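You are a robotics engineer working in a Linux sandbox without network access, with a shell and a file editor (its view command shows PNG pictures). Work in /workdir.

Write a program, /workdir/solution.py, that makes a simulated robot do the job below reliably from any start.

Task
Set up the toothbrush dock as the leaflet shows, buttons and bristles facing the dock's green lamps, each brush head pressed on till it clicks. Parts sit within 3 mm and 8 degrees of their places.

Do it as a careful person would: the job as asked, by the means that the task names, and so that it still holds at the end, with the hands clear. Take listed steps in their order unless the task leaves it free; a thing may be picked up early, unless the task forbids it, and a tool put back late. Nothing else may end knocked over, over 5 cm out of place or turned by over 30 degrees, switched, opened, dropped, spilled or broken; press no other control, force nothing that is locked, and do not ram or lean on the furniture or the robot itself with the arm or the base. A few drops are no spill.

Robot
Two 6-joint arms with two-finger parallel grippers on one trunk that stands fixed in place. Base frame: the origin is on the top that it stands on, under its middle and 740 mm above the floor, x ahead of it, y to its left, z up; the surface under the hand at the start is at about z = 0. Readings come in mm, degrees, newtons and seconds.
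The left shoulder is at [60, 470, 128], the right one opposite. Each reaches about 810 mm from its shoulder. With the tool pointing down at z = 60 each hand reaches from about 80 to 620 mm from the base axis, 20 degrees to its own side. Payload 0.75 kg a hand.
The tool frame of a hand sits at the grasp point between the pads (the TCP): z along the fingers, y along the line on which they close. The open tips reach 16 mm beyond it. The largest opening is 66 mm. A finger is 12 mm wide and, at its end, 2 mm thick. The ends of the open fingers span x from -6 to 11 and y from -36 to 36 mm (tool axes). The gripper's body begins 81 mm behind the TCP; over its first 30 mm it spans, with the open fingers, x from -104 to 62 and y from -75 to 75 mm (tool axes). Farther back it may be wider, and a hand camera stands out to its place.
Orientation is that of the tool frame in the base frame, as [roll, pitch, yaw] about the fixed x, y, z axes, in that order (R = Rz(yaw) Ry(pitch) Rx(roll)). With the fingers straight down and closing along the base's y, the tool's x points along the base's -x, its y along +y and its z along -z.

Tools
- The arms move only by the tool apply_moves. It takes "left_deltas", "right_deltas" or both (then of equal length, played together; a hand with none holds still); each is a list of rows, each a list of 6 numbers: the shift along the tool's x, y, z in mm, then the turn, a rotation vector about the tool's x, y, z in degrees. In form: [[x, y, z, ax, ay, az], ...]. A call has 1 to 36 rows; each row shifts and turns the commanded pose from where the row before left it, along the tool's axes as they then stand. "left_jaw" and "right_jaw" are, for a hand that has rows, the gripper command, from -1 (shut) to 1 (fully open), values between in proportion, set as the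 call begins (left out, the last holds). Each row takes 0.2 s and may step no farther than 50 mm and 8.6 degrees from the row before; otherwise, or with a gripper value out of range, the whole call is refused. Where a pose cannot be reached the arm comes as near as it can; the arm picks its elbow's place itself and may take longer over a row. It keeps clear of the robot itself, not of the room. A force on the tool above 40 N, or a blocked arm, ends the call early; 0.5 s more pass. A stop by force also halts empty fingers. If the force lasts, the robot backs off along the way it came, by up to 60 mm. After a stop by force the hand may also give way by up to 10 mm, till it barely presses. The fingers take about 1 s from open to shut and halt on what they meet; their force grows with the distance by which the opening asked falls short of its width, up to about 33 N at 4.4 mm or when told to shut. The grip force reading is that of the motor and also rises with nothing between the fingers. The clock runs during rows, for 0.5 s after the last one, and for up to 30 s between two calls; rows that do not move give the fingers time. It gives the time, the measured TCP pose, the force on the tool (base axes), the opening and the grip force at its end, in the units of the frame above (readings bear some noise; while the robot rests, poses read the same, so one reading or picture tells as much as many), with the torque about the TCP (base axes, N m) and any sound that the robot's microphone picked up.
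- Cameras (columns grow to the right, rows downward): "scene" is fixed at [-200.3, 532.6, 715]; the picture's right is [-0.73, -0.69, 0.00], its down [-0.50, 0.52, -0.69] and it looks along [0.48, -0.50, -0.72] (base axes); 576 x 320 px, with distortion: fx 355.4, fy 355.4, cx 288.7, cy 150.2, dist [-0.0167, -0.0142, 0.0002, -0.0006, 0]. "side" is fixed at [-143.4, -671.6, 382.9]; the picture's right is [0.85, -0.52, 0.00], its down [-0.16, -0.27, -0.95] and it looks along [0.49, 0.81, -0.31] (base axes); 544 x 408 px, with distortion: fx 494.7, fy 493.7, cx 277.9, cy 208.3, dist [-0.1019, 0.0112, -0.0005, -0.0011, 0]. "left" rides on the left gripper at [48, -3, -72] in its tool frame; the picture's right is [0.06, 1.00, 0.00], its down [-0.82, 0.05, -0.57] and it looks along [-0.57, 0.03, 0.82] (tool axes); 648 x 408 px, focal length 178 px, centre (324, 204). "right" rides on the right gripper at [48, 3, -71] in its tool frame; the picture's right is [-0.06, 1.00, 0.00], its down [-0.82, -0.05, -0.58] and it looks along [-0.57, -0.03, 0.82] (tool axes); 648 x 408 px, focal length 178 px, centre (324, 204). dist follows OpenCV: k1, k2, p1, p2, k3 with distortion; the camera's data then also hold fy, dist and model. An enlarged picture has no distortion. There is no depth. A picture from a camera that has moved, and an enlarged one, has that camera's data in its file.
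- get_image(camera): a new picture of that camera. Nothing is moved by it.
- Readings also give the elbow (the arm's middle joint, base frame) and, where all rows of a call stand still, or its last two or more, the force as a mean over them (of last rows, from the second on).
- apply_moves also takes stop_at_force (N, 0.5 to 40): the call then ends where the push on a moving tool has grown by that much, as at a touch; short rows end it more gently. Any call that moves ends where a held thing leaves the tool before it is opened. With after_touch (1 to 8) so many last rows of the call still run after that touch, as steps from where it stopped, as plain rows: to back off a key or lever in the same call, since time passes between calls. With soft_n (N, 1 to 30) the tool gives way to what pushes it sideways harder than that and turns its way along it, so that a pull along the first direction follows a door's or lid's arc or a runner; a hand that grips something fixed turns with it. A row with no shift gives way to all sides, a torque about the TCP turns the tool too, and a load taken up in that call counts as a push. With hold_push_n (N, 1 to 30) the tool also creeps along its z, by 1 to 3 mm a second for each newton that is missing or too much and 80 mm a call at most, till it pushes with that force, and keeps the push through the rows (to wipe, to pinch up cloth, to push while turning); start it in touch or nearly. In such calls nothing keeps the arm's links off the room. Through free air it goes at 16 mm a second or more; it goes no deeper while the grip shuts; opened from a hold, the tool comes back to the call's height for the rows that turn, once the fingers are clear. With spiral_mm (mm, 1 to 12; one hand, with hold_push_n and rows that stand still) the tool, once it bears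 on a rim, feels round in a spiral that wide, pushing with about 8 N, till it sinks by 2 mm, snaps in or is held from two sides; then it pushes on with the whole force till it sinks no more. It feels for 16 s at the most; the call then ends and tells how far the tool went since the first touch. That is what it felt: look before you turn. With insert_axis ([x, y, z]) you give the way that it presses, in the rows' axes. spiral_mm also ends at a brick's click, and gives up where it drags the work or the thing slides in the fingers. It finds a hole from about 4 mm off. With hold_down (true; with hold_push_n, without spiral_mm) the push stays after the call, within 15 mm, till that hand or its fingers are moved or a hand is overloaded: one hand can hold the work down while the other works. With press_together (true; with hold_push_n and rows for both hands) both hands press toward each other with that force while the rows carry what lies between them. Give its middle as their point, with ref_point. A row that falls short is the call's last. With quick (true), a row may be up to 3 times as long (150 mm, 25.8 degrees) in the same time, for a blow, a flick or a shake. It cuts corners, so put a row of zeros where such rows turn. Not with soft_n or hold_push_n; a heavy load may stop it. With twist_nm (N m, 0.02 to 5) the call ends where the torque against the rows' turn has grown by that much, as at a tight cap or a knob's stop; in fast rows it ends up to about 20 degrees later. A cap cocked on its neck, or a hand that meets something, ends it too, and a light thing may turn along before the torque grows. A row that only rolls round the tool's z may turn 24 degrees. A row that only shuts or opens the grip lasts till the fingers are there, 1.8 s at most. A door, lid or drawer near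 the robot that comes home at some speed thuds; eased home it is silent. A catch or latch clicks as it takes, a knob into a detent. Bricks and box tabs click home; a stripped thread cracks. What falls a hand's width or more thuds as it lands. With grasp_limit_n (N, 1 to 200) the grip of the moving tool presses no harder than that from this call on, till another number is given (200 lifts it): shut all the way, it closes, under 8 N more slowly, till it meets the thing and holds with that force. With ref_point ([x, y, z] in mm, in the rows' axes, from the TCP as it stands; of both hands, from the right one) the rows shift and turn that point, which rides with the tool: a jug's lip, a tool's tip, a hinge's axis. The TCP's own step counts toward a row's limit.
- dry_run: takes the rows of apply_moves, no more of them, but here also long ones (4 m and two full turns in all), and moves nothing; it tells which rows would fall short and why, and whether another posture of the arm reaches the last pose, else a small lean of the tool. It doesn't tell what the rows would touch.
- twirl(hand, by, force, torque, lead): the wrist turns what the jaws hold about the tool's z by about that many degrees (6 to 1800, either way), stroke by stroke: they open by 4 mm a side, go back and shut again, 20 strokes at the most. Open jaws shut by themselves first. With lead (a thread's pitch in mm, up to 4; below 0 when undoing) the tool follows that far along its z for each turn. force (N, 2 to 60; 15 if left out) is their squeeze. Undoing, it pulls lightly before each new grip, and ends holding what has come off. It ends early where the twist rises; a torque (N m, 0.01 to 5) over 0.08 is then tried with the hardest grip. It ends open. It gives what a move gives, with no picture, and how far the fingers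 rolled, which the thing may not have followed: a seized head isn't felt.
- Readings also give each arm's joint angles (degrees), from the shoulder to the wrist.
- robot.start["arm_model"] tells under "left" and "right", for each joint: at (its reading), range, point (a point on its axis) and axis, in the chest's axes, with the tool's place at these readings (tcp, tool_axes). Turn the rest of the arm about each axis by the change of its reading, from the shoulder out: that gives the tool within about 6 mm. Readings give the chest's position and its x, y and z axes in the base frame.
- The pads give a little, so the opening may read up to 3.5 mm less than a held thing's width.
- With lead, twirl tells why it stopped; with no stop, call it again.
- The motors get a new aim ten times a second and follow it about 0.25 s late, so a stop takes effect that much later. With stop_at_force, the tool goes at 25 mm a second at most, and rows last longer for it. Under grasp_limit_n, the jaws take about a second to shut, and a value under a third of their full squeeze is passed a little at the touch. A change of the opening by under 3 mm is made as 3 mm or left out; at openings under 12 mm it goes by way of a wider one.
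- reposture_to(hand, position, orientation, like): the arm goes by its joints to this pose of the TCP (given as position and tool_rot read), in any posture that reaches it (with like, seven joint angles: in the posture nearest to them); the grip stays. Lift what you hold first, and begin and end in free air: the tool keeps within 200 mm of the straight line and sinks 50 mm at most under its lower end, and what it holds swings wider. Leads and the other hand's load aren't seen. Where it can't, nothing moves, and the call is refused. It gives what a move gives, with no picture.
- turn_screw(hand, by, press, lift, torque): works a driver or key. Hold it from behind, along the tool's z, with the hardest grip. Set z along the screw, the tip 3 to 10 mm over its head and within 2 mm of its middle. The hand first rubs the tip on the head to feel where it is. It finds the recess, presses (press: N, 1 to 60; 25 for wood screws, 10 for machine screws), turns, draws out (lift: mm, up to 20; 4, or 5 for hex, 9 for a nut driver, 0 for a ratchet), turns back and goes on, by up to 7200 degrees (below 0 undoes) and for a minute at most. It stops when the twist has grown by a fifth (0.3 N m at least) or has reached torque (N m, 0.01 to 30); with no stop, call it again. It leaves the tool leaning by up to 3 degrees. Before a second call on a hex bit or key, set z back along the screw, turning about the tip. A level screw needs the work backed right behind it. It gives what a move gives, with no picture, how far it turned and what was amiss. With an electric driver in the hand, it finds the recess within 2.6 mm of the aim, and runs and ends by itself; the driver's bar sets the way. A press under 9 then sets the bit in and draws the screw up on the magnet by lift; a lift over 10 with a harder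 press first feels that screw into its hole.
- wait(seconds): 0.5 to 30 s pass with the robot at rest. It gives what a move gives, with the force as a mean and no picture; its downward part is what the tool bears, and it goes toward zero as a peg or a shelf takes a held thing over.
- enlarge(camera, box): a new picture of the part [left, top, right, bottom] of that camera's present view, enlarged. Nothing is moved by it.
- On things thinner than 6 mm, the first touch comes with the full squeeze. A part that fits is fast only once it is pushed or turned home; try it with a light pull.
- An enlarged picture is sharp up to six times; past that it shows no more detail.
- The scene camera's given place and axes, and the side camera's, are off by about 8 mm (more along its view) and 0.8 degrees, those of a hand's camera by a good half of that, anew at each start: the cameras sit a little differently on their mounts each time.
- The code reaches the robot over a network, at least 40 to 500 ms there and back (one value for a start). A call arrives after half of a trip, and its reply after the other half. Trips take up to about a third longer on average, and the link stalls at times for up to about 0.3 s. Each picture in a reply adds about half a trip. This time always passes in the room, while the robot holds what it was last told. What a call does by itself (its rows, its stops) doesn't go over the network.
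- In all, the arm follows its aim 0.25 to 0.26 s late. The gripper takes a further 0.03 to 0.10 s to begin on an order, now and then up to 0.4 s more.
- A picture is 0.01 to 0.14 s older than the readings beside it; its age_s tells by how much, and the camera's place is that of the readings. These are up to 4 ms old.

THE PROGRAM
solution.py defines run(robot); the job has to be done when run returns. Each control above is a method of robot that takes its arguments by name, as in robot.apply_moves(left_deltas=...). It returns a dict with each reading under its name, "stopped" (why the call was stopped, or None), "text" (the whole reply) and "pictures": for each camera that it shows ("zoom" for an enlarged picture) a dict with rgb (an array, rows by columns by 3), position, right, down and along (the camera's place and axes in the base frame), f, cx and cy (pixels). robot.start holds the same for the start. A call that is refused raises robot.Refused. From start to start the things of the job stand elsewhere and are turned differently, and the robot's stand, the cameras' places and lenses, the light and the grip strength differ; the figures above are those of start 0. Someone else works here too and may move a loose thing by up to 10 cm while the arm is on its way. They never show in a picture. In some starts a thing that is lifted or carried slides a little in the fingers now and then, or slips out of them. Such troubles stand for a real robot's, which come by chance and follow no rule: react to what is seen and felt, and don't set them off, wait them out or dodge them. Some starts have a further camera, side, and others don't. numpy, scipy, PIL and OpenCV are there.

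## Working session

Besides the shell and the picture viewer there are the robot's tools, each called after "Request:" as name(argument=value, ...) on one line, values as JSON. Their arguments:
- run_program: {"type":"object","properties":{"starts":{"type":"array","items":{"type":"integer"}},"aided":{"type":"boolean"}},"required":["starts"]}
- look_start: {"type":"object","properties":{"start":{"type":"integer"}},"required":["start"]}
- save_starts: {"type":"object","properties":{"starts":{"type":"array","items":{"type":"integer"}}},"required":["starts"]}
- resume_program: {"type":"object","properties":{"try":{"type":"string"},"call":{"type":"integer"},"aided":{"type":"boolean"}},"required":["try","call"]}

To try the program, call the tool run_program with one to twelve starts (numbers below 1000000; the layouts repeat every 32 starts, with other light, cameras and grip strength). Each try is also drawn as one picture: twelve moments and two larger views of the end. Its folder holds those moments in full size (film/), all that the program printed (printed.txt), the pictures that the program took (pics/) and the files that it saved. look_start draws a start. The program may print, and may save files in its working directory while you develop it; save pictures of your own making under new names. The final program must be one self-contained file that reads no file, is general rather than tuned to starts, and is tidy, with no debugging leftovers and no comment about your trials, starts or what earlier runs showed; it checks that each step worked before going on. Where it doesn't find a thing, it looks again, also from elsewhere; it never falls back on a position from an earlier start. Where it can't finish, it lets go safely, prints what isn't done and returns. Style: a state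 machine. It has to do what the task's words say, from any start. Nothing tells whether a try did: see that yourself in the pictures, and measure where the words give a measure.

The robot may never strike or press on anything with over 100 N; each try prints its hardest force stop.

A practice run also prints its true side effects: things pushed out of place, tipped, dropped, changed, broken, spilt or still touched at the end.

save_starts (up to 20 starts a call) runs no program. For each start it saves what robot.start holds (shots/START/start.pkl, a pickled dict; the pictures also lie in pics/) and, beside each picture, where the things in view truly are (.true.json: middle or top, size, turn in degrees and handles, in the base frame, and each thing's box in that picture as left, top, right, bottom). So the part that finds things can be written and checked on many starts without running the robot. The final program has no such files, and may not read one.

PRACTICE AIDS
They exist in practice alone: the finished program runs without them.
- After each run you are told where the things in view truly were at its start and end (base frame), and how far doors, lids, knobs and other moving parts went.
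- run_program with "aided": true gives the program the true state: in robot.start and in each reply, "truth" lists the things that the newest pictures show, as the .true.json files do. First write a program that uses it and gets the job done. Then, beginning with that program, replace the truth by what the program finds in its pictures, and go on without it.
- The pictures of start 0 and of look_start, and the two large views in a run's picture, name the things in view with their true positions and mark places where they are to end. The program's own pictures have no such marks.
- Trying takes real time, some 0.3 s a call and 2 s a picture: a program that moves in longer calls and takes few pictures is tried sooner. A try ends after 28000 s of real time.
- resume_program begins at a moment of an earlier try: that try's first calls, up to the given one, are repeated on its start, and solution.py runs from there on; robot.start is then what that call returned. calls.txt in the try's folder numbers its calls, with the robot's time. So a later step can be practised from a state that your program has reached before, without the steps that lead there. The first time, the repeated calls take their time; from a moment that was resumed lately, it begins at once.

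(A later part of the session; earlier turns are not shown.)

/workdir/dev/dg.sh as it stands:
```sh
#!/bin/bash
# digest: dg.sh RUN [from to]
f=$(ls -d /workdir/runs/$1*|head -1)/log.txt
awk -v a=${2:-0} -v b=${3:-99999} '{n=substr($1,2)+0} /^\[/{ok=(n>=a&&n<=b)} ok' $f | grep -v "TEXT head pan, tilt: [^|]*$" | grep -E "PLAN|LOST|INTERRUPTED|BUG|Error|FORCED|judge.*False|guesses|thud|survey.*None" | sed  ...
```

Request:
run_program(starts=[54,55,56,57,58,59,60,61,62,63,66,79], aided=true)

```text
start 54: the program ran to its end; ended at 881 s after 509 calls; force stops 0; side effects: none; picture: runs/039_start54/film.png
truly, at the start (base frame, mm): toothbrush dock middle [125.0, 156.0, 21.0], turned -179.0 degrees; drip tray middle [276.0, 421.0, 8.0], turned -123.0 degrees; pink toothbrush handle middle [422.0, 147.0, 93.0], turned -63.0 degrees; yellow name ring middle [442.0, -100.0, 5.0], turned 170.0 degrees; black toothbrush handle middle [392.0, 273.0, 93.0], turned -99.0 degrees; green name ring middle [130.0, -5.0, 5.0], turned -154.0 degrees; teal toothbrush handle middle [407.0, 210.0, 93.0], turned -69.0 degrees; orange name ring middle [440.0, 11.0, 5.0], turned 99.0 degrees; brush head middle [298.0, -93.0, 50.0], turned -113.0 degrees; brush head middle [277.0, -143.0, 50.0], turned -113.0 degrees; brush head middle [256.0, -194.0, 50.0], turned -113.0 degrees; peg board middle [278.0, -144.0, 14.0], turned -113.0 degrees; handle block middle [407.0, 210.0, 12.0], turned -77.0 degrees; leaflet middle [607.0, 88.0, 133.0], turned -96.0 degrees
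truly, at the end (base frame, mm): toothbrush dock middle [125.0, 156.0, 21.0], turned -179.0 degrees; drip tray middle [126.0, 151.0, 32.0], turned 2.0 degrees; pink toothbrush handle middle [186.0, 152.0, 116.0], turned -180.0 degrees; yellow name ring middle [186.0, 153.0, 173.0], turned 29.0 degrees; black toothbrush handle middle [126.0, 151.0, 116.0], turned -178.0 degrees; green name ring middle [125.0, 151.0, 173.0], turned 178.0 degrees; teal toothbrush handle middle [66.0, 150.0, 116.0], turned -179.0 degrees; orange name ring middle [65.0, 150.0, 173.0], turned 32.0 degrees; brush head middle [186.0, 154.0, 215.0], turned 179.0 degrees; brush head middle [66.0, 152.0, 215.0], turned 179.0 degrees; brush head middle [126.0, 153.0, 215.0], turned -180.0 degrees; handle block middle [406.0, 212.0, 12.0], turned -76.0 degrees; peg board middle [278.0, -148.0, 14.0], turned -113.0 degrees
The dock is set up.

start 55: the program ran to its end; ended at 903 s after 524 calls; force stops 0; side effects: none; picture: runs/039_start55/film.png
truly, at the start (base frame, mm): toothbrush dock middle [236.0, 2.0, 21.0], turned -58.0 degrees; drip tray middle [161.0, 226.0, 8.0], turned 96.0 degrees; pink toothbrush handle middle [444.0, -16.0, 93.0], turned -67.0 degrees; yellow name ring middle [58.0, -275.0, 5.0], turned -76.0 degrees; black toothbrush handle middle [424.0, 112.0, 93.0], turned -103.0 degrees; green name ring middle [292.0, -180.0, 5.0], turned -33.0 degrees; teal toothbrush handle middle [434.0, 48.0, 93.0], turned -73.0 degrees; orange name ring middle [458.0, -156.0, 5.0], turned 45.0 degrees; brush head middle [510.0, -254.0, 50.0], turned -103.0 degrees; brush head middle [498.0, -307.0, 50.0], turned -103.0 degrees; brush head middle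 [486.0, -361.0, 50.0], turned -103.0 degrees; handle block middle [434.0, 48.0, 12.0], turned -81.0 degrees; leaflet middle [621.0, 18.0, 133.0], turned -81.0 degrees; peg board middle [500.0, -308.0, 14.0], turned -103.0 degrees
truly, at the end (base frame, mm): toothbrush dock middle [236.0, 1.0, 21.0], turned -58.0 degrees; drip tray middle [240.0, 4.0, 32.0], turned 121.0 degrees; pink toothbrush handle middle [209.0, 55.0, 116.0], turned -59.0 degrees; yellow name ring middle [209.0, 54.0, 173.0], turned -134.0 degrees; black toothbrush handle middle [241.0, 4.0, 116.0], turned -58.0 degrees; green name ring middle [241.0, 3.0, 173.0], turned -151.0 degrees; teal toothbrush handle middle [272.0, -47.0, 116.0], turned -58.0 degrees; orange name ring middle [272.0, -46.0, 173.0], turned 67.0 degrees; brush head middle [270.0, -48.0, 216.0], turned -58.0 degrees; brush head middle [208.0, 54.0, 215.0], turned -59.0 degrees; brush head middle [239.0, 3.0, 216.0], turned -58.0 degrees; peg board middle [494.0, -307.0, 14.0], turned -103.0 degrees
The dock is set up.

start 56: the program ran to its end; ended at 804 s after 539 calls; force stops 0; side effects: none; picture: runs/039_start56/film.png
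truly, at the start (base frame, mm): toothbrush dock middle [299.0, 146.0, 21.0], turned -125.0 degrees; drip tray middle [245.0, 376.0, 8.0], turned -44.0 degrees; pink toothbrush handle middle [475.0, 303.0, 93.0], turned -62.0 degrees; yellow name ring middle [389.0, -64.0, 5.0], turned 141.0 degrees; black toothbrush handle middle [444.0, 429.0, 93.0], turned -98.0 degrees; green name ring middle [187.0, -256.0, 5.0], turned -73.0 degrees; teal toothbrush handle middle [459.0, 366.0, 93.0], turned -68.0 degrees; orange name ring middle [498.0, -271.0, 5.0], turned -154.0 degrees; brush head middle [279.0, -112.0, 50.0], turned -69.0 degrees; brush head middle [299.0, -163.0, 50.0], turned -69.0 degrees; brush head middle [319.0, -214.0, 50.0], turned -69.0 degrees; peg board middle [301.0, -162.0, 14.0], turned -69.0 degrees; handle block middle [459.0, 366.0, 12.0], turned -76.0 degrees; leaflet middle [655.0, 156.0, 133.0], turned -83.0 degrees
truly, at the end (base frame, mm): toothbrush dock middle [299.0, 146.0, 21.0], turned -125.0 degrees; drip tray middle [304.0, 142.0, 32.0], turned -125.0 degrees; pink toothbrush handle middle [338.0, 192.0, 116.0], turned -125.0 degrees; yellow name ring middle [338.0, 191.0, 173.0], turned 28.0 degrees; black toothbrush handle middle [303.0, 143.0, 116.0], turned -125.0 degrees; green name ring middle [303.0, 143.0, 173.0], turned -68.0 degrees; teal toothbrush handle middle [268.0, 94.0, 116.0], turned -125.0 degrees; orange name ring middle [268.0, 94.0, 173.0], turned 148.0 degrees; brush head middle [336.0, 193.0, 216.0], turned -125.0 degrees; brush head middle [267.0, 95.0, 215.0], turned -126.0 degrees; brush head middle [301.0, 144.0, 215.0], turned -126.0 degrees; handle block middle [457.0, 366.0, 12.0], turned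 -76.0 degrees; peg board middle [299.0, -164.0, 14.0], turned -70.0 degrees
The dock is set up.

start 57: the program ran to its end; ended at 821 s after 508 calls; force stops 0; side effects: none; picture: runs/039_start57/film.png
truly, at the start (base frame, mm): toothbrush dock middle [166.0, 84.0, 21.0], turned 75.0 degrees; drip tray middle [-10.0, 246.0, 8.0], turned 109.0 degrees; pink toothbrush handle middle [340.0, 302.0, 93.0], turned -46.0 degrees; yellow name ring middle [71.0, -90.0, 5.0], turned -170.0 degrees; black toothbrush handle middle [276.0, 415.0, 93.0], turned -82.0 degrees; green name ring middle [409.0, -209.0, 5.0], turned -96.0 degrees; teal toothbrush handle middle [308.0, 358.0, 93.0], turned -52.0 degrees; orange name ring middle [295.0, -23.0, 5.0], turned 167.0 degrees; brush head middle [154.0, -102.0, 50.0], turned -72.0 degrees; brush head middle [171.0, -154.0, 50.0], turned -72.0 degrees; brush head middle [188.0, -207.0, 50.0], turned -72.0 degrees; handle block middle [308.0, 358.0, 12.0], turned -60.0 degrees; leaflet middle [550.0, 158.0, 133.0], turned -90.0 degrees; peg board middle [173.0, -154.0, 14.0], turned -72.0 degrees
truly, at the end (base frame, mm): toothbrush dock middle [166.0, 84.0, 21.0], turned 75.0 degrees; drip tray middle [162.0, 85.0, 32.0], turned 74.0 degrees; pink toothbrush handle middle [146.0, 27.0, 116.0], turned 75.0 degrees; yellow name ring middle [146.0, 27.0, 173.0], turned 173.0 degrees; black toothbrush handle middle [162.0, 85.0, 116.0], turned 74.0 degrees; green name ring middle [162.0, 86.0, 173.0], turned 88.0 degrees; teal toothbrush handle middle [178.0, 143.0, 116.0], turned 75.0 degrees; orange name ring middle [178.0, 143.0, 173.0], turned -138.0 degrees; brush head middle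 [147.0, 26.0, 215.0], turned 74.0 degrees; brush head middle [180.0, 142.0, 215.0], turned 75.0 degrees; brush head middle [164.0, 85.0, 215.0], turned 72.0 degrees; handle block middle [307.0, 359.0, 12.0], turned -60.0 degrees; peg board middle [171.0, -158.0, 14.0], turned -72.0 degrees
The dock is set up.

start 58: the program ran to its end; ended at 745 s after 471 calls; force stops 0; side effects: none; picture: runs/039_start58/film.png
truly, at the start (base frame, mm): toothbrush dock middle [343.0, 155.0, 21.0], turned 138.0 degrees; drip tray middle [241.0, 369.0, 8.0], turned 120.0 degrees; pink toothbrush handle middle [453.0, 354.0, 93.0], turned -75.0 degrees; yellow name ring middle [136.0, -57.0, 5.0], turned -154.0 degrees; black toothbrush handle middle [451.0, 484.0, 93.0], turned -111.0 degrees; green name ring middle [197.0, -13.0, 5.0], turned -162.0 degrees; teal toothbrush handle middle [452.0, 419.0, 93.0], turned -81.0 degrees; orange name ring middle [170.0, 147.0, 5.0], turned -146.0 degrees; brush head middle [358.0, -77.0, 50.0], turned -128.0 degrees; brush head middle [325.0, -120.0, 50.0], turned -128.0 degrees; brush head middle [291.0, -164.0, 50.0], turned -128.0 degrees; peg board middle [326.0, -122.0, 14.0], turned -128.0 degrees; handle block middle [452.0, 419.0, 12.0], turned -89.0 degrees; leaflet middle [584.0, 63.0, 133.0], turned -92.0 degrees
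truly, at the end (base frame, mm): toothbrush dock middle [344.0, 155.0, 21.0], turned 138.0 degrees; drip tray middle [341.0, 150.0, 32.0], turned 138.0 degrees; pink toothbrush handle middle [384.0, 111.0, 116.0], turned 137.0 degrees; yellow name ring middle [384.0, 111.0, 173.0], turned -136.0 degrees; black toothbrush handle middle [340.0, 151.0, 116.0], turned 139.0 degrees; green name ring middle [340.0, 152.0, 173.0], turned 157.0 degrees; teal toothbrush handle middle [296.0, 191.0, 116.0], turned 138.0 degrees; orange name ring middle [296.0, 191.0, 173.0], turned -131.0 degrees; brush head middle [386.0, 113.0, 215.0], turned 138.0 degrees; brush head middle [297.0, 193.0, 215.0], turned 138.0 degrees; brush head middle [341.0, 153.0, 216.0], turned 139.0 degrees; handle block middle [450.0, 419.0, 12.0], turned -89.0 degrees
The dock is set up.

start 59: the program ran to its end; ended at 902 s after 558 calls; force stops 0; side effects: none; picture: runs/039_start59/film.png
truly, at the start (base frame, mm): toothbrush dock middle [237.0, 59.0, 21.0], turned -173.0 degrees; drip tray middle [154.0, 220.0, 8.0], turned -154.0 degrees; pink toothbrush handle middle [363.0, 348.0, 93.0], turned -79.0 degrees; black toothbrush handle middle [370.0, 478.0, 93.0], turned -115.0 degrees; green name ring middle [217.0, -250.0, 5.0], turned 50.0 degrees; teal toothbrush handle middle [367.0, 413.0, 93.0], turned -85.0 degrees; orange name ring middle [263.0, -273.0, 5.0], turned 102.0 degrees; brush head middle [315.0, -75.0, 50.0], turned -96.0 degrees; brush head middle [309.0, -130.0, 50.0], turned -96.0 degrees; brush head middle [303.0, -185.0, 50.0], turned -96.0 degrees; leaflet middle [498.0, 39.0, 133.0], turned -82.0 degrees; peg board middle [311.0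, -130.0, 14.0], turned -96.0 degrees; handle block middle [367.0, 413.0, 12.0], turned -93.0 degrees
truly, at the end (base frame, mm): toothbrush dock middle [237.0, 59.0, 21.0], turned -173.0 degrees; drip tray middle [239.0, 54.0, 32.0], turned -172.0 degrees; pink toothbrush handle middle [297.0, 62.0, 116.0], turned -177.0 degrees; yellow name ring middle [297.0, 62.0, 173.0], turned 98.0 degrees; black toothbrush handle middle [238.0, 53.0, 116.0], turned -172.0 degrees; green name ring middle [237.0, 53.0, 173.0], turned 43.0 degrees; teal toothbrush handle middle [178.0, 46.0, 116.0], turned -172.0 degrees; orange name ring middle [178.0, 46.0, 173.0], turned 68.0 degrees; brush head middle [178.0, 48.0, 215.0], turned -172.0 degrees; brush head middle [297.0, 64.0, 215.0], turned -170.0 degrees; brush head middle [237.0, 55.0, 215.0], turned -171.0 degrees; handle block middle [366.0, 413.0, 12.0], turned -93.0 degrees; peg board middle [308.0, -134.0, 14.0], turned -96.0 degrees
The dock is set up.

start 60: the program ran to its end; ended at 846 s after 483 calls; force stops 0; side effects: none; picture: runs/039_start60/film.png
truly, at the start (base frame, mm): toothbrush dock middle [272.0, 106.0, 21.0], turned 66.0 degrees; drip tray middle [296.0, 397.0, 8.0], turned 47.0 degrees; pink toothbrush handle middle [492.0, 178.0, 93.0], turned -66.0 degrees; yellow name ring middle [486.0, -82.0, 5.0], turned -111.0 degrees; black toothbrush handle middle [470.0, 306.0, 93.0], turned -102.0 degrees; green name ring middle [433.0, 108.0, 5.0], turned 173.0 degrees; teal toothbrush handle middle [481.0, 242.0, 93.0], turned -72.0 degrees; orange name ring middle [103.0, -61.0, 5.0], turned 123.0 degrees; brush head middle [298.0, -106.0, 50.0], turned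 -77.0 degrees; brush head middle [310.0, -160.0, 50.0], turned -77.0 degrees; brush head middle [323.0, -213.0, 50.0], turned -77.0 degrees; peg board middle [312.0, -159.0, 14.0], turned -77.0 degrees; leaflet middle [660.0, 37.0, 133.0], turned -87.0 degrees; handle block middle [481.0, 242.0, 12.0], turned -80.0 degrees
truly, at the end (base frame, mm): toothbrush dock middle [272.0, 106.0, 21.0], turned 66.0 degrees; drip tray middle [267.0, 109.0, 32.0], turned 67.0 degrees; pink toothbrush handle middle [243.0, 53.0, 116.0], turned 67.0 degrees; yellow name ring middle [244.0, 52.0, 173.0], turned -44.0 degrees; black toothbrush handle middle [267.0, 108.0, 116.0], turned 67.0 degrees; green name ring middle [267.0, 109.0, 173.0], turned 162.0 degrees; teal toothbrush handle middle [291.0, 164.0, 116.0], turned 66.0 degrees; orange name ring middle [291.0, 163.0, 173.0], turned 101.0 degrees; brush head middle [245.0, 52.0, 215.0], turned 67.0 degrees; brush head middle [293.0, 163.0, 215.0], turned 66.0 degrees; brush head middle [269.0, 108.0, 215.0], turned 68.0 degrees; peg board middle [310.0, -163.0, 14.0], turned -77.0 degrees; handle block middle [479.0, 242.0, 12.0], turned -80.0 degrees
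The dock is set up.

start 61: the program ran to its end; ended at 985 s after 569 calls; force stops 0; side effects: none; picture: runs/039_start61/film.png
truly, at the start (base frame, mm): toothbrush dock middle [342.0, 126.0, 21.0], turned -65.0 degrees; drip tray middle [152.0, 44.0, 8.0], turned 126.0 degrees; pink toothbrush handle middle [247.0, 364.0, 93.0], turned -104.0 degrees; yellow name ring middle [397.0, -150.0, 5.0], turned 53.0 degrees; black toothbrush handle middle [309.0, 479.0, 93.0], turned -140.0 degrees; green name ring middle [316.0, -36.0, 5.0], turned -114.0 degrees; teal toothbrush handle middle [278.0, 422.0, 93.0], turned -110.0 degrees; orange name ring middle [150.0, -179.0, 5.0], turned -131.0 degrees; brush head middle [267.0, -133.0, 50.0], turned -81.0 degrees; brush head middle [275.0, -188.0, 50.0], turned -81.0 degrees; brush head middle [284.0, -242.0, 50.0], turned -81.0 degrees; peg board middle [277.0, -187.0, 14.0], turned -81.0 degrees; leaflet middle [559.0, 123.0, 133.0], turned -86.0 degrees; handle block middle [278.0, 422.0, 12.0], turned -118.0 degrees
truly, at the end (base frame, mm): toothbrush dock middle [342.0, 126.0, 21.0], turned -65.0 degrees; drip tray middle [346.0, 128.0, 32.0], turned 115.0 degrees; pink toothbrush handle middle [321.0, 182.0, 116.0], turned -64.0 degrees; yellow name ring middle [320.0, 183.0, 173.0], turned 97.0 degrees; black toothbrush handle middle [346.0, 128.0, 116.0], turned -64.0 degrees; green name ring middle [346.0, 128.0, 173.0], turned -108.0 degrees; teal toothbrush handle middle [372.0, 74.0, 116.0], turned -64.0 degrees; orange name ring middle [372.0, 74.0, 173.0], turned 16.0 degrees; brush head middle [370.0, 73.0, 215.0], turned -65.0 degrees; brush head middle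 [319.0, 182.0, 216.0], turned -68.0 degrees; brush head middle [344.0, 127.0, 215.0], turned -65.0 degrees; handle block middle [274.0, 423.0, 12.0], turned -118.0 degrees; peg board middle [275.0, -191.0, 14.0], turned -82.0 degrees
The dock is set up.

start 62: the program ran to its end; ended at 856 s after 498 calls; force stops 0; side effects: none; picture: runs/039_start62/film.png
truly, at the start (base frame, mm): toothbrush dock middle [180.0, 195.0, 21.0], turned -63.0 degrees; drip tray middle [225.0, 448.0, 8.0], turned 79.0 degrees; pink toothbrush handle middle [502.0, 272.0, 93.0], turned -65.0 degrees; yellow name ring middle [315.0, -86.0, 5.0], turned 97.0 degrees; black toothbrush handle middle [476.0, 399.0, 93.0], turned -101.0 degrees; green name ring middle [248.0, -25.0, 5.0], turned -117.0 degrees; teal toothbrush handle middle [489.0, 336.0, 93.0], turned -71.0 degrees; orange name ring middle [588.0, -155.0, 5.0], turned -179.0 degrees; brush head middle [476.0, -33.0, 50.0], turned -115.0 degrees; brush head middle [452.0, -83.0, 50.0], turned -115.0 degrees; brush head middle [429.0, -133.0, 50.0], turned -115.0 degrees; handle block middle [489.0, 336.0, 12.0], turned -79.0 degrees
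truly, at the end (base frame, mm): toothbrush dock middle [180.0, 195.0, 21.0], turned -63.0 degrees; drip tray middle [186.0, 197.0, 32.0], turned 117.0 degrees; pink toothbrush handle middle [158.0, 250.0, 116.0], turned -63.0 degrees; yellow name ring middle [157.0, 251.0, 173.0], turned -58.0 degrees; black toothbrush handle middle [185.0, 198.0, 116.0], turned -62.0 degrees; green name ring middle [184.0, 198.0, 173.0], turned -109.0 degrees; teal toothbrush handle middle [213.0, 144.0, 116.0], turned -63.0 degrees; orange name ring middle [213.0, 144.0, 173.0], turned -162.0 degrees; brush head middle [211.0, 143.0, 215.0], turned -63.0 degrees; brush head middle [156.0, 249.0, 216.0], turned -63.0 degrees; brush head middle [183.0, 197.0, 215.0], turned -63.0 degrees; handle block middle [487.0, 335.0, 12.0], turned -78.0 degrees
The dock is set up.

start 63: the program ran to its end; ended at 903 s after 557 calls; force stops 0; side effects: none; picture: runs/039_start63/film.png
truly, at the start (base frame, mm): toothbrush dock middle [342.0, 122.0, 21.0], turned 93.0 degrees; drip tray middle [183.0, 251.0, 8.0], turned 75.0 degrees; pink toothbrush handle middle [342.0, 294.0, 93.0], turned -103.0 degrees; yellow name ring middle [449.0, 140.0, 5.0], turned 163.0 degrees; black toothbrush handle middle [401.0, 410.0, 93.0], turned -139.0 degrees; green name ring middle [132.0, 130.0, 5.0], turned -18.0 degrees; teal toothbrush handle middle [371.0, 352.0, 93.0], turned -109.0 degrees; orange name ring middle [464.0, -161.0, 5.0], turned -124.0 degrees; brush head middle [269.0, -36.0, 50.0], turned -62.0 degrees; brush head middle [294.0, -84.0, 50.0], turned -62.0 degrees; brush head middle [320.0, -133.0, 50.0], turned -62.0 degrees; peg board middle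 [296.0, -83.0, 14.0], turned -62.0 degrees; handle block middle [371.0, 352.0, 12.0], turned -117.0 degrees; leaflet middle [606.0, 153.0, 133.0], turned -94.0 degrees
truly, at the end (base frame, mm): toothbrush dock middle [342.0, 122.0, 21.0], turned 93.0 degrees; drip tray middle [338.0, 121.0, 32.0], turned 93.0 degrees; pink toothbrush handle middle [340.0, 61.0, 116.0], turned 93.0 degrees; yellow name ring middle [340.0, 61.0, 173.0], turned 137.0 degrees; black toothbrush handle middle [337.0, 122.0, 116.0], turned 93.0 degrees; green name ring middle [337.0, 122.0, 173.0], turned 11.0 degrees; teal toothbrush handle middle [334.0, 182.0, 116.0], turned 94.0 degrees; orange name ring middle [334.0, 182.0, 173.0], turned -110.0 degrees; brush head middle [336.0, 182.0, 215.0], turned 95.0 degrees; brush head middle [342.0, 62.0, 215.0], turned 94.0 degrees; brush head middle [339.0, 122.0, 216.0], turned 92.0 degrees; handle block middle [371.0, 352.0, 12.0], turned -117.0 degrees
The dock is set up.

start 66: the program ran to its end; ended at 766 s after 503 calls; force stops 0; side effects: none; picture: runs/039_start66/film.png
truly, at the start (base frame, mm): toothbrush dock middle [154.0, 142.0, 21.0], turned 177.0 degrees; drip tray middle [391.0, 349.0, 8.0], turned -89.0 degrees; pink toothbrush handle middle [171.0, 267.0, 93.0], turned -115.0 degrees; yellow name ring middle [212.0, 6.0, 5.0], turned -156.0 degrees; black toothbrush handle middle [253.0, 368.0, 93.0], turned -151.0 degrees; green name ring middle [115.0, -51.0, 5.0], turned 19.0 degrees; teal toothbrush handle middle [212.0, 318.0, 93.0], turned -121.0 degrees; orange name ring middle [116.0, 56.0, 5.0], turned -103.0 degrees; brush head middle [350.0, -147.0, 50.0], turned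 -130.0 degrees; brush head middle [315.0, -189.0, 50.0], turned -130.0 degrees; brush head middle [279.0, -232.0, 50.0], turned -130.0 degrees; handle block middle [212.0, 318.0, 12.0], turned -129.0 degrees; peg board middle [316.0, -191.0, 14.0], turned -130.0 degrees
truly, at the end (base frame, mm): toothbrush dock middle [154.0, 142.0, 21.0], turned 177.0 degrees; drip tray middle [154.0, 137.0, 32.0], turned 177.0 degrees; pink toothbrush handle middle [214.0, 134.0, 116.0], turned 176.0 degrees; yellow name ring middle [214.0, 134.0, 173.0], turned -159.0 degrees; black toothbrush handle middle [154.0, 138.0, 116.0], turned 176.0 degrees; green name ring middle [154.0, 138.0, 173.0], turned -25.0 degrees; teal toothbrush handle middle [94.0, 141.0, 116.0], turned 177.0 degrees; orange name ring middle [93.0, 141.0, 173.0], turned -66.0 degrees; brush head middle [154.0, 140.0, 216.0], turned 176.0 degrees; brush head middle [94.0, 143.0, 215.0], turned 176.0 degrees; brush head middle [214.0, 136.0, 215.0], turned 176.0 degrees; handle block middle [211.0, 319.0, 12.0], turned -129.0 degrees; peg board middle [312.0, -193.0, 14.0], turned -130.0 degrees
The dock is set up.

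start 79: the program ran to its end; ended at 1589 s after 797 calls; force stops 0; side effects: tb ring yellow on the floor; tb ring green on the floor; picture: runs/039_start79/film.png
truly, at the start (base frame, mm): toothbrush dock middle [186.0, 90.0, 21.0], turned 13.0 degrees; drip tray middle [397.0, 287.0, 8.0], turned 82.0 degrees; pink toothbrush handle middle [486.0, 104.0, 93.0], turned -86.0 degrees; yellow name ring middle [181.0, -218.0, 5.0], turned -108.0 degrees; black toothbrush handle middle [508.0, 232.0, 93.0], turned -122.0 degrees; green name ring middle [403.0, -230.0, 5.0], turned 80.0 degrees; teal toothbrush handle middle [497.0, 168.0, 93.0], turned -92.0 degrees; orange name ring middle [425.0, -6.0, 5.0], turned -107.0 degrees; brush head middle [287.0, -119.0, 50.0], turned -83.0 degrees; brush head middle [294.0, -174.0, 50.0], turned -83.0 degrees; brush head middle [301.0, -228.0, 50.0], turned -83.0 degrees; peg board middle [296.0, -174.0, 14.0], turned -83.0 degrees; handle block middle [497.0, 168.0, 12.0], turned -100.0 degrees; leaflet middle [672.0, -70.0, 133.0], turned -88.0 degrees
truly, at the end (base frame, mm): toothbrush dock middle [194.0, 94.0, 21.0], turned 14.0 degrees; drip tray middle [206.0, 245.0, 8.0], turned 0.0 degrees; pink toothbrush handle middle [4.0, 59.0, 14.0], turned -95.0 degrees; yellow name ring middle [-391.0, -5.0, -735.0], turned -91.0 degrees; black toothbrush handle middle [10.0, 355.0, 14.0], turned -96.0 degrees; green name ring middle [-1876.0, 790.0, -728.0], turned 169.0 degrees; teal toothbrush handle middle [296.0, 267.0, 31.0], turned 90.0 degrees; orange name ring middle [275.0, 385.0, 5.0], turned 121.0 degrees; brush head middle [287.0, -119.0, 50.0], turned -83.0 degrees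; brush head middle [294.0, -174.0, 50.0], turned -83.0 degrees; brush head middle [301.0, -228.0, 50.0], turned -83.0 degrees; peg board middle [296.0, -174.0, 14.0], turned -83.0 degrees
Not in place: drip tray, black handle, pink handle, teal handle, green ring, yellow ring, orange ring, brush head 1, brush head 2, brush head 3
```

```bash
cd /workdir/dev && W=150 ./dg.sh 039_start79 | head -70
```

```text
48 t83 guesses leaflet 1.06,676,-64,0,0,0,-86,0.63,736,-112,0,-0,-0,-114,0.4,748,20,0,0,0,-58.
51 t98 guesses peg board 2.03,301,-178,0,0,0,96,1.28,490,186,0,0,0,78,1.12,483,144,0,0,0,78.
53 t102 guesses handle block 1.31,497,179,0,0,0,78,0.79,476,130,0,0,0,78,0.45,504,81,0,0,0,120.
56 t114 guesses drip tray 2.68,406,291,0,0,0,84,1.55,399,256,0,0,0,78,1.4,406,326,0,0,0,84.
64 t126 guesses green ring 2.61,408,-227,0,0,0,0.
67 t135 guesses yellow ring 1.99,186,-218,0,0,0,0.
69 t138 guesses orange ring 1.71,429,-5,0,0,0,0.
77 t151 PLAN drip tray left cost 12.1 lean 0 q -30. 17. 110. 3. 53. 64. spot None
108 t192 PLAN pink handle left cost 17.2 lean 28 q -52. 42. 49. 31. 86. 88. spot None
140 t236 PLAN black handle left cost 3.7 lean 0 q -29. 33. 62. 3. 85. 36. spot None
170 t285 PLAN teal handle left cost 3.8 lean 10 q -39. 36. 57. 13. 85. -83. spot None
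199 t322 PLAN green ring right cost 6.5 lean 20 q 44. 29. 94. -21. 69. -59. spot None
226 t366 PLAN yellow ring right cost 11.1 lean 28 q 44. 4. 135. 36. 52. -125. spot None
251 t401 LOST yellow ring
276 t447 guesses drip tray 
276 t447 guesses drip tray 0.25,-105,529,0,0,0,90,0.2,-105,487,0,0,0,138,0.18,-126,459,0,0,0,66.
320 t526 PLAN drip tray left cost 44.8 lean 52 q -45. 34. 90. -39. 90. 131. spot None
328 t542 LOST drip tray
346 t570 judge drip tray 6.2 5.07 13.05 -0.58 -0.97 -179.97 False 0.0
346 t570 PLAN drip tray left cost 47.5 lean 47 q -43. 34. 88. -35. 90. -49. spot None
358 t590 mv l 8 259. 112. 102. err 0.89 -0.52 -0.06 0.17 -0.19 -0.04 cmd 0.92 -2.08 -0.61 -0.33 0.14 -0.16 q -45. 30. 84. -36. 96. -55. F -2. -1. -5. 
358 t590 TEXT heard: thud,thud
359 t590 INTERRUPTED the part can't be placed as it is held
360 t592 mv l 7 266. 116. 163. err -0.04 0.14 -0.6 -0.23 0.44 -0.09 cmd -0.08 -1.4 -1.16 -0.74 0.76 -0.21 q -44. 26. 79. -37. 103. -61. F 0. 0. -3. w 
360 t592 TEXT heard: thud,thud,thud
376 t617 guesses drip tray 0.42,207,79,36,27,5,20,0.37,200,108,42,-17,6,11,0.16,165,71,36,22,2,13.
376 t617 guesses drip tray 0.41,202,77,36,22,2,13,0.32,204,113,38,-16,38,171,0.26,237,91,36,27,5,20.
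390 t645 guesses drip tray 0.17,208,103,42,0,0,12,0.15,165,71,36,22,2,13.
390 t645 guesses drip tray 0.16,216,84,36,27,5,20,0.16,-70,-318,0,0,0,90,0.16,204,119,35,-30,-7,8.
408 t690 guesses drip tray 0.4,201,113,37,-29,-3,7,0.33,207,78,36,22,2,13,0.11,242,93,36,27,5,20.
408 t690 guesses drip tray 0.36,203,102,42,0,0,12,0.25,-112,522,0,0,0,60,0.24,-91,473,0,0,0,174.
417 t712 survey drip tray None
417 t712 PLAN orange ring left cost 2.4 lean 10 q -54. 50. 51. 5. 69. 161. spot None
435 t738 LOST teal handle
445 t757 guesses drip tray 0.62,207,79,36,27,5,20,0.44,249,93,36,27,5,20,0.19,105,120,16,-33,-9,34.
457 t785 guesses drip tray 0.57,209,77,36,26,0,19,0.4,251,91,36,27,5,20,0.2,93,112,16,-33,-9,34.
474 t824 guesses black handle 
474 t824 guesses black handle 0.47,-95,-407,14,-11,-122,122,0.45,-128,-541,14,-89,16,-16,0.25,-88,-511,14,-89,-16,16,0.24,674,682,14,-30,-110,110.
491 t866 guesses pink handle 0.2,131,92,14,-52,-91,91,0.18,7,54,14,-69,69,-69.
491 t866 guesses pink handle 0.2,7,38,14,-78,54,-54,0.19,124,101,14,-45,-98,98.
495 t878 guesses teal handle 0.45,44,99,14,-81,47,-47,0.19,88,143,14,-69,69,-69.
499 t890 guesses teal handle 0.45,54,104,14,-81,47,-47,0.43,168,168,14,-52,-91,91,0.31,127,158,14,-38,-104,104,0.24,91,134,14,-38,-104,104.
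517 t931 guesses drip tray 0.14,200,78,36,22,2,13,0.1,187,166,0,0,0,6.
520 t934 judge drip tray 0.61 0.4 10.56 15.79 -5.53 -0.13 False 0.0
524 t943 guesses black handle 0.17,63,-51,14,-90,-0,-0,0.12,63,71,14,-0,-127,127.
532 t965 guesses black handle 0.16,-35,331,14,-90,-8,8,0.15,-62,465,14,-21,116,-116,0.14,77,314,14,-78,-54,54,0.12,92,81,14,-21,-116,116.
540 t992 guesses pink handle 
540 t992 guesses pink handle 
540 t992 guesses green ring 
540 t992 guesses green ring 
552 t1026 guesses pink handle 
552 t1026 guesses pink handle 
552 t1026 guesses green ring 
552 t1026 guesses green ring 
552 t1026 survey pink handle None
552 t1026 survey green ring None
552 t1026 survey yellow ring None
563 t1048 PLAN drip tray left cost 19.7 lean 16 q -69. 26. 88. 11. 81. -88. spot None
565 t1052 INTERRUPTED the grasp no longer fits
566 t1055 PLAN drip tray right cost 41.9 lean 16 q 72. 54. 41. 7. 73. 54. spot 380. -35. 0. 0. 0. -30.
569 t1064 INTERRUPTED the grasp no longer fits
570 t1066 PLAN drip tray left cost 24.7 lean 30 q -56. 28. 91. -20. 81. -68. spot None
573 t1075 INTERRUPTED the grasp no longer fits
574 t1078 PLAN drip tray left cost 46.6 lean 30 q -53. 24. 97. -21. 79. 115. spot 310. 280. 0. 0. 0. 0.
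594 t1110 PLAN drip tray left cost 17.2 lean 1 q -45. 0. 134. 3. 45. 132. spot None
603 t1127 INTERRUPTED there is no free way
604 t1130 INTERRUPTED there is no free way
605 t1132 INTERRUPTED there is no free way
637 t1184 guesses pink handle 0.43,81,66,14,-69,-69,69,0.34,-53,66,14,-69,69,-69,0.23,-4,73,14,-64,77,-77.
647 t1214 guesses green ring 
```

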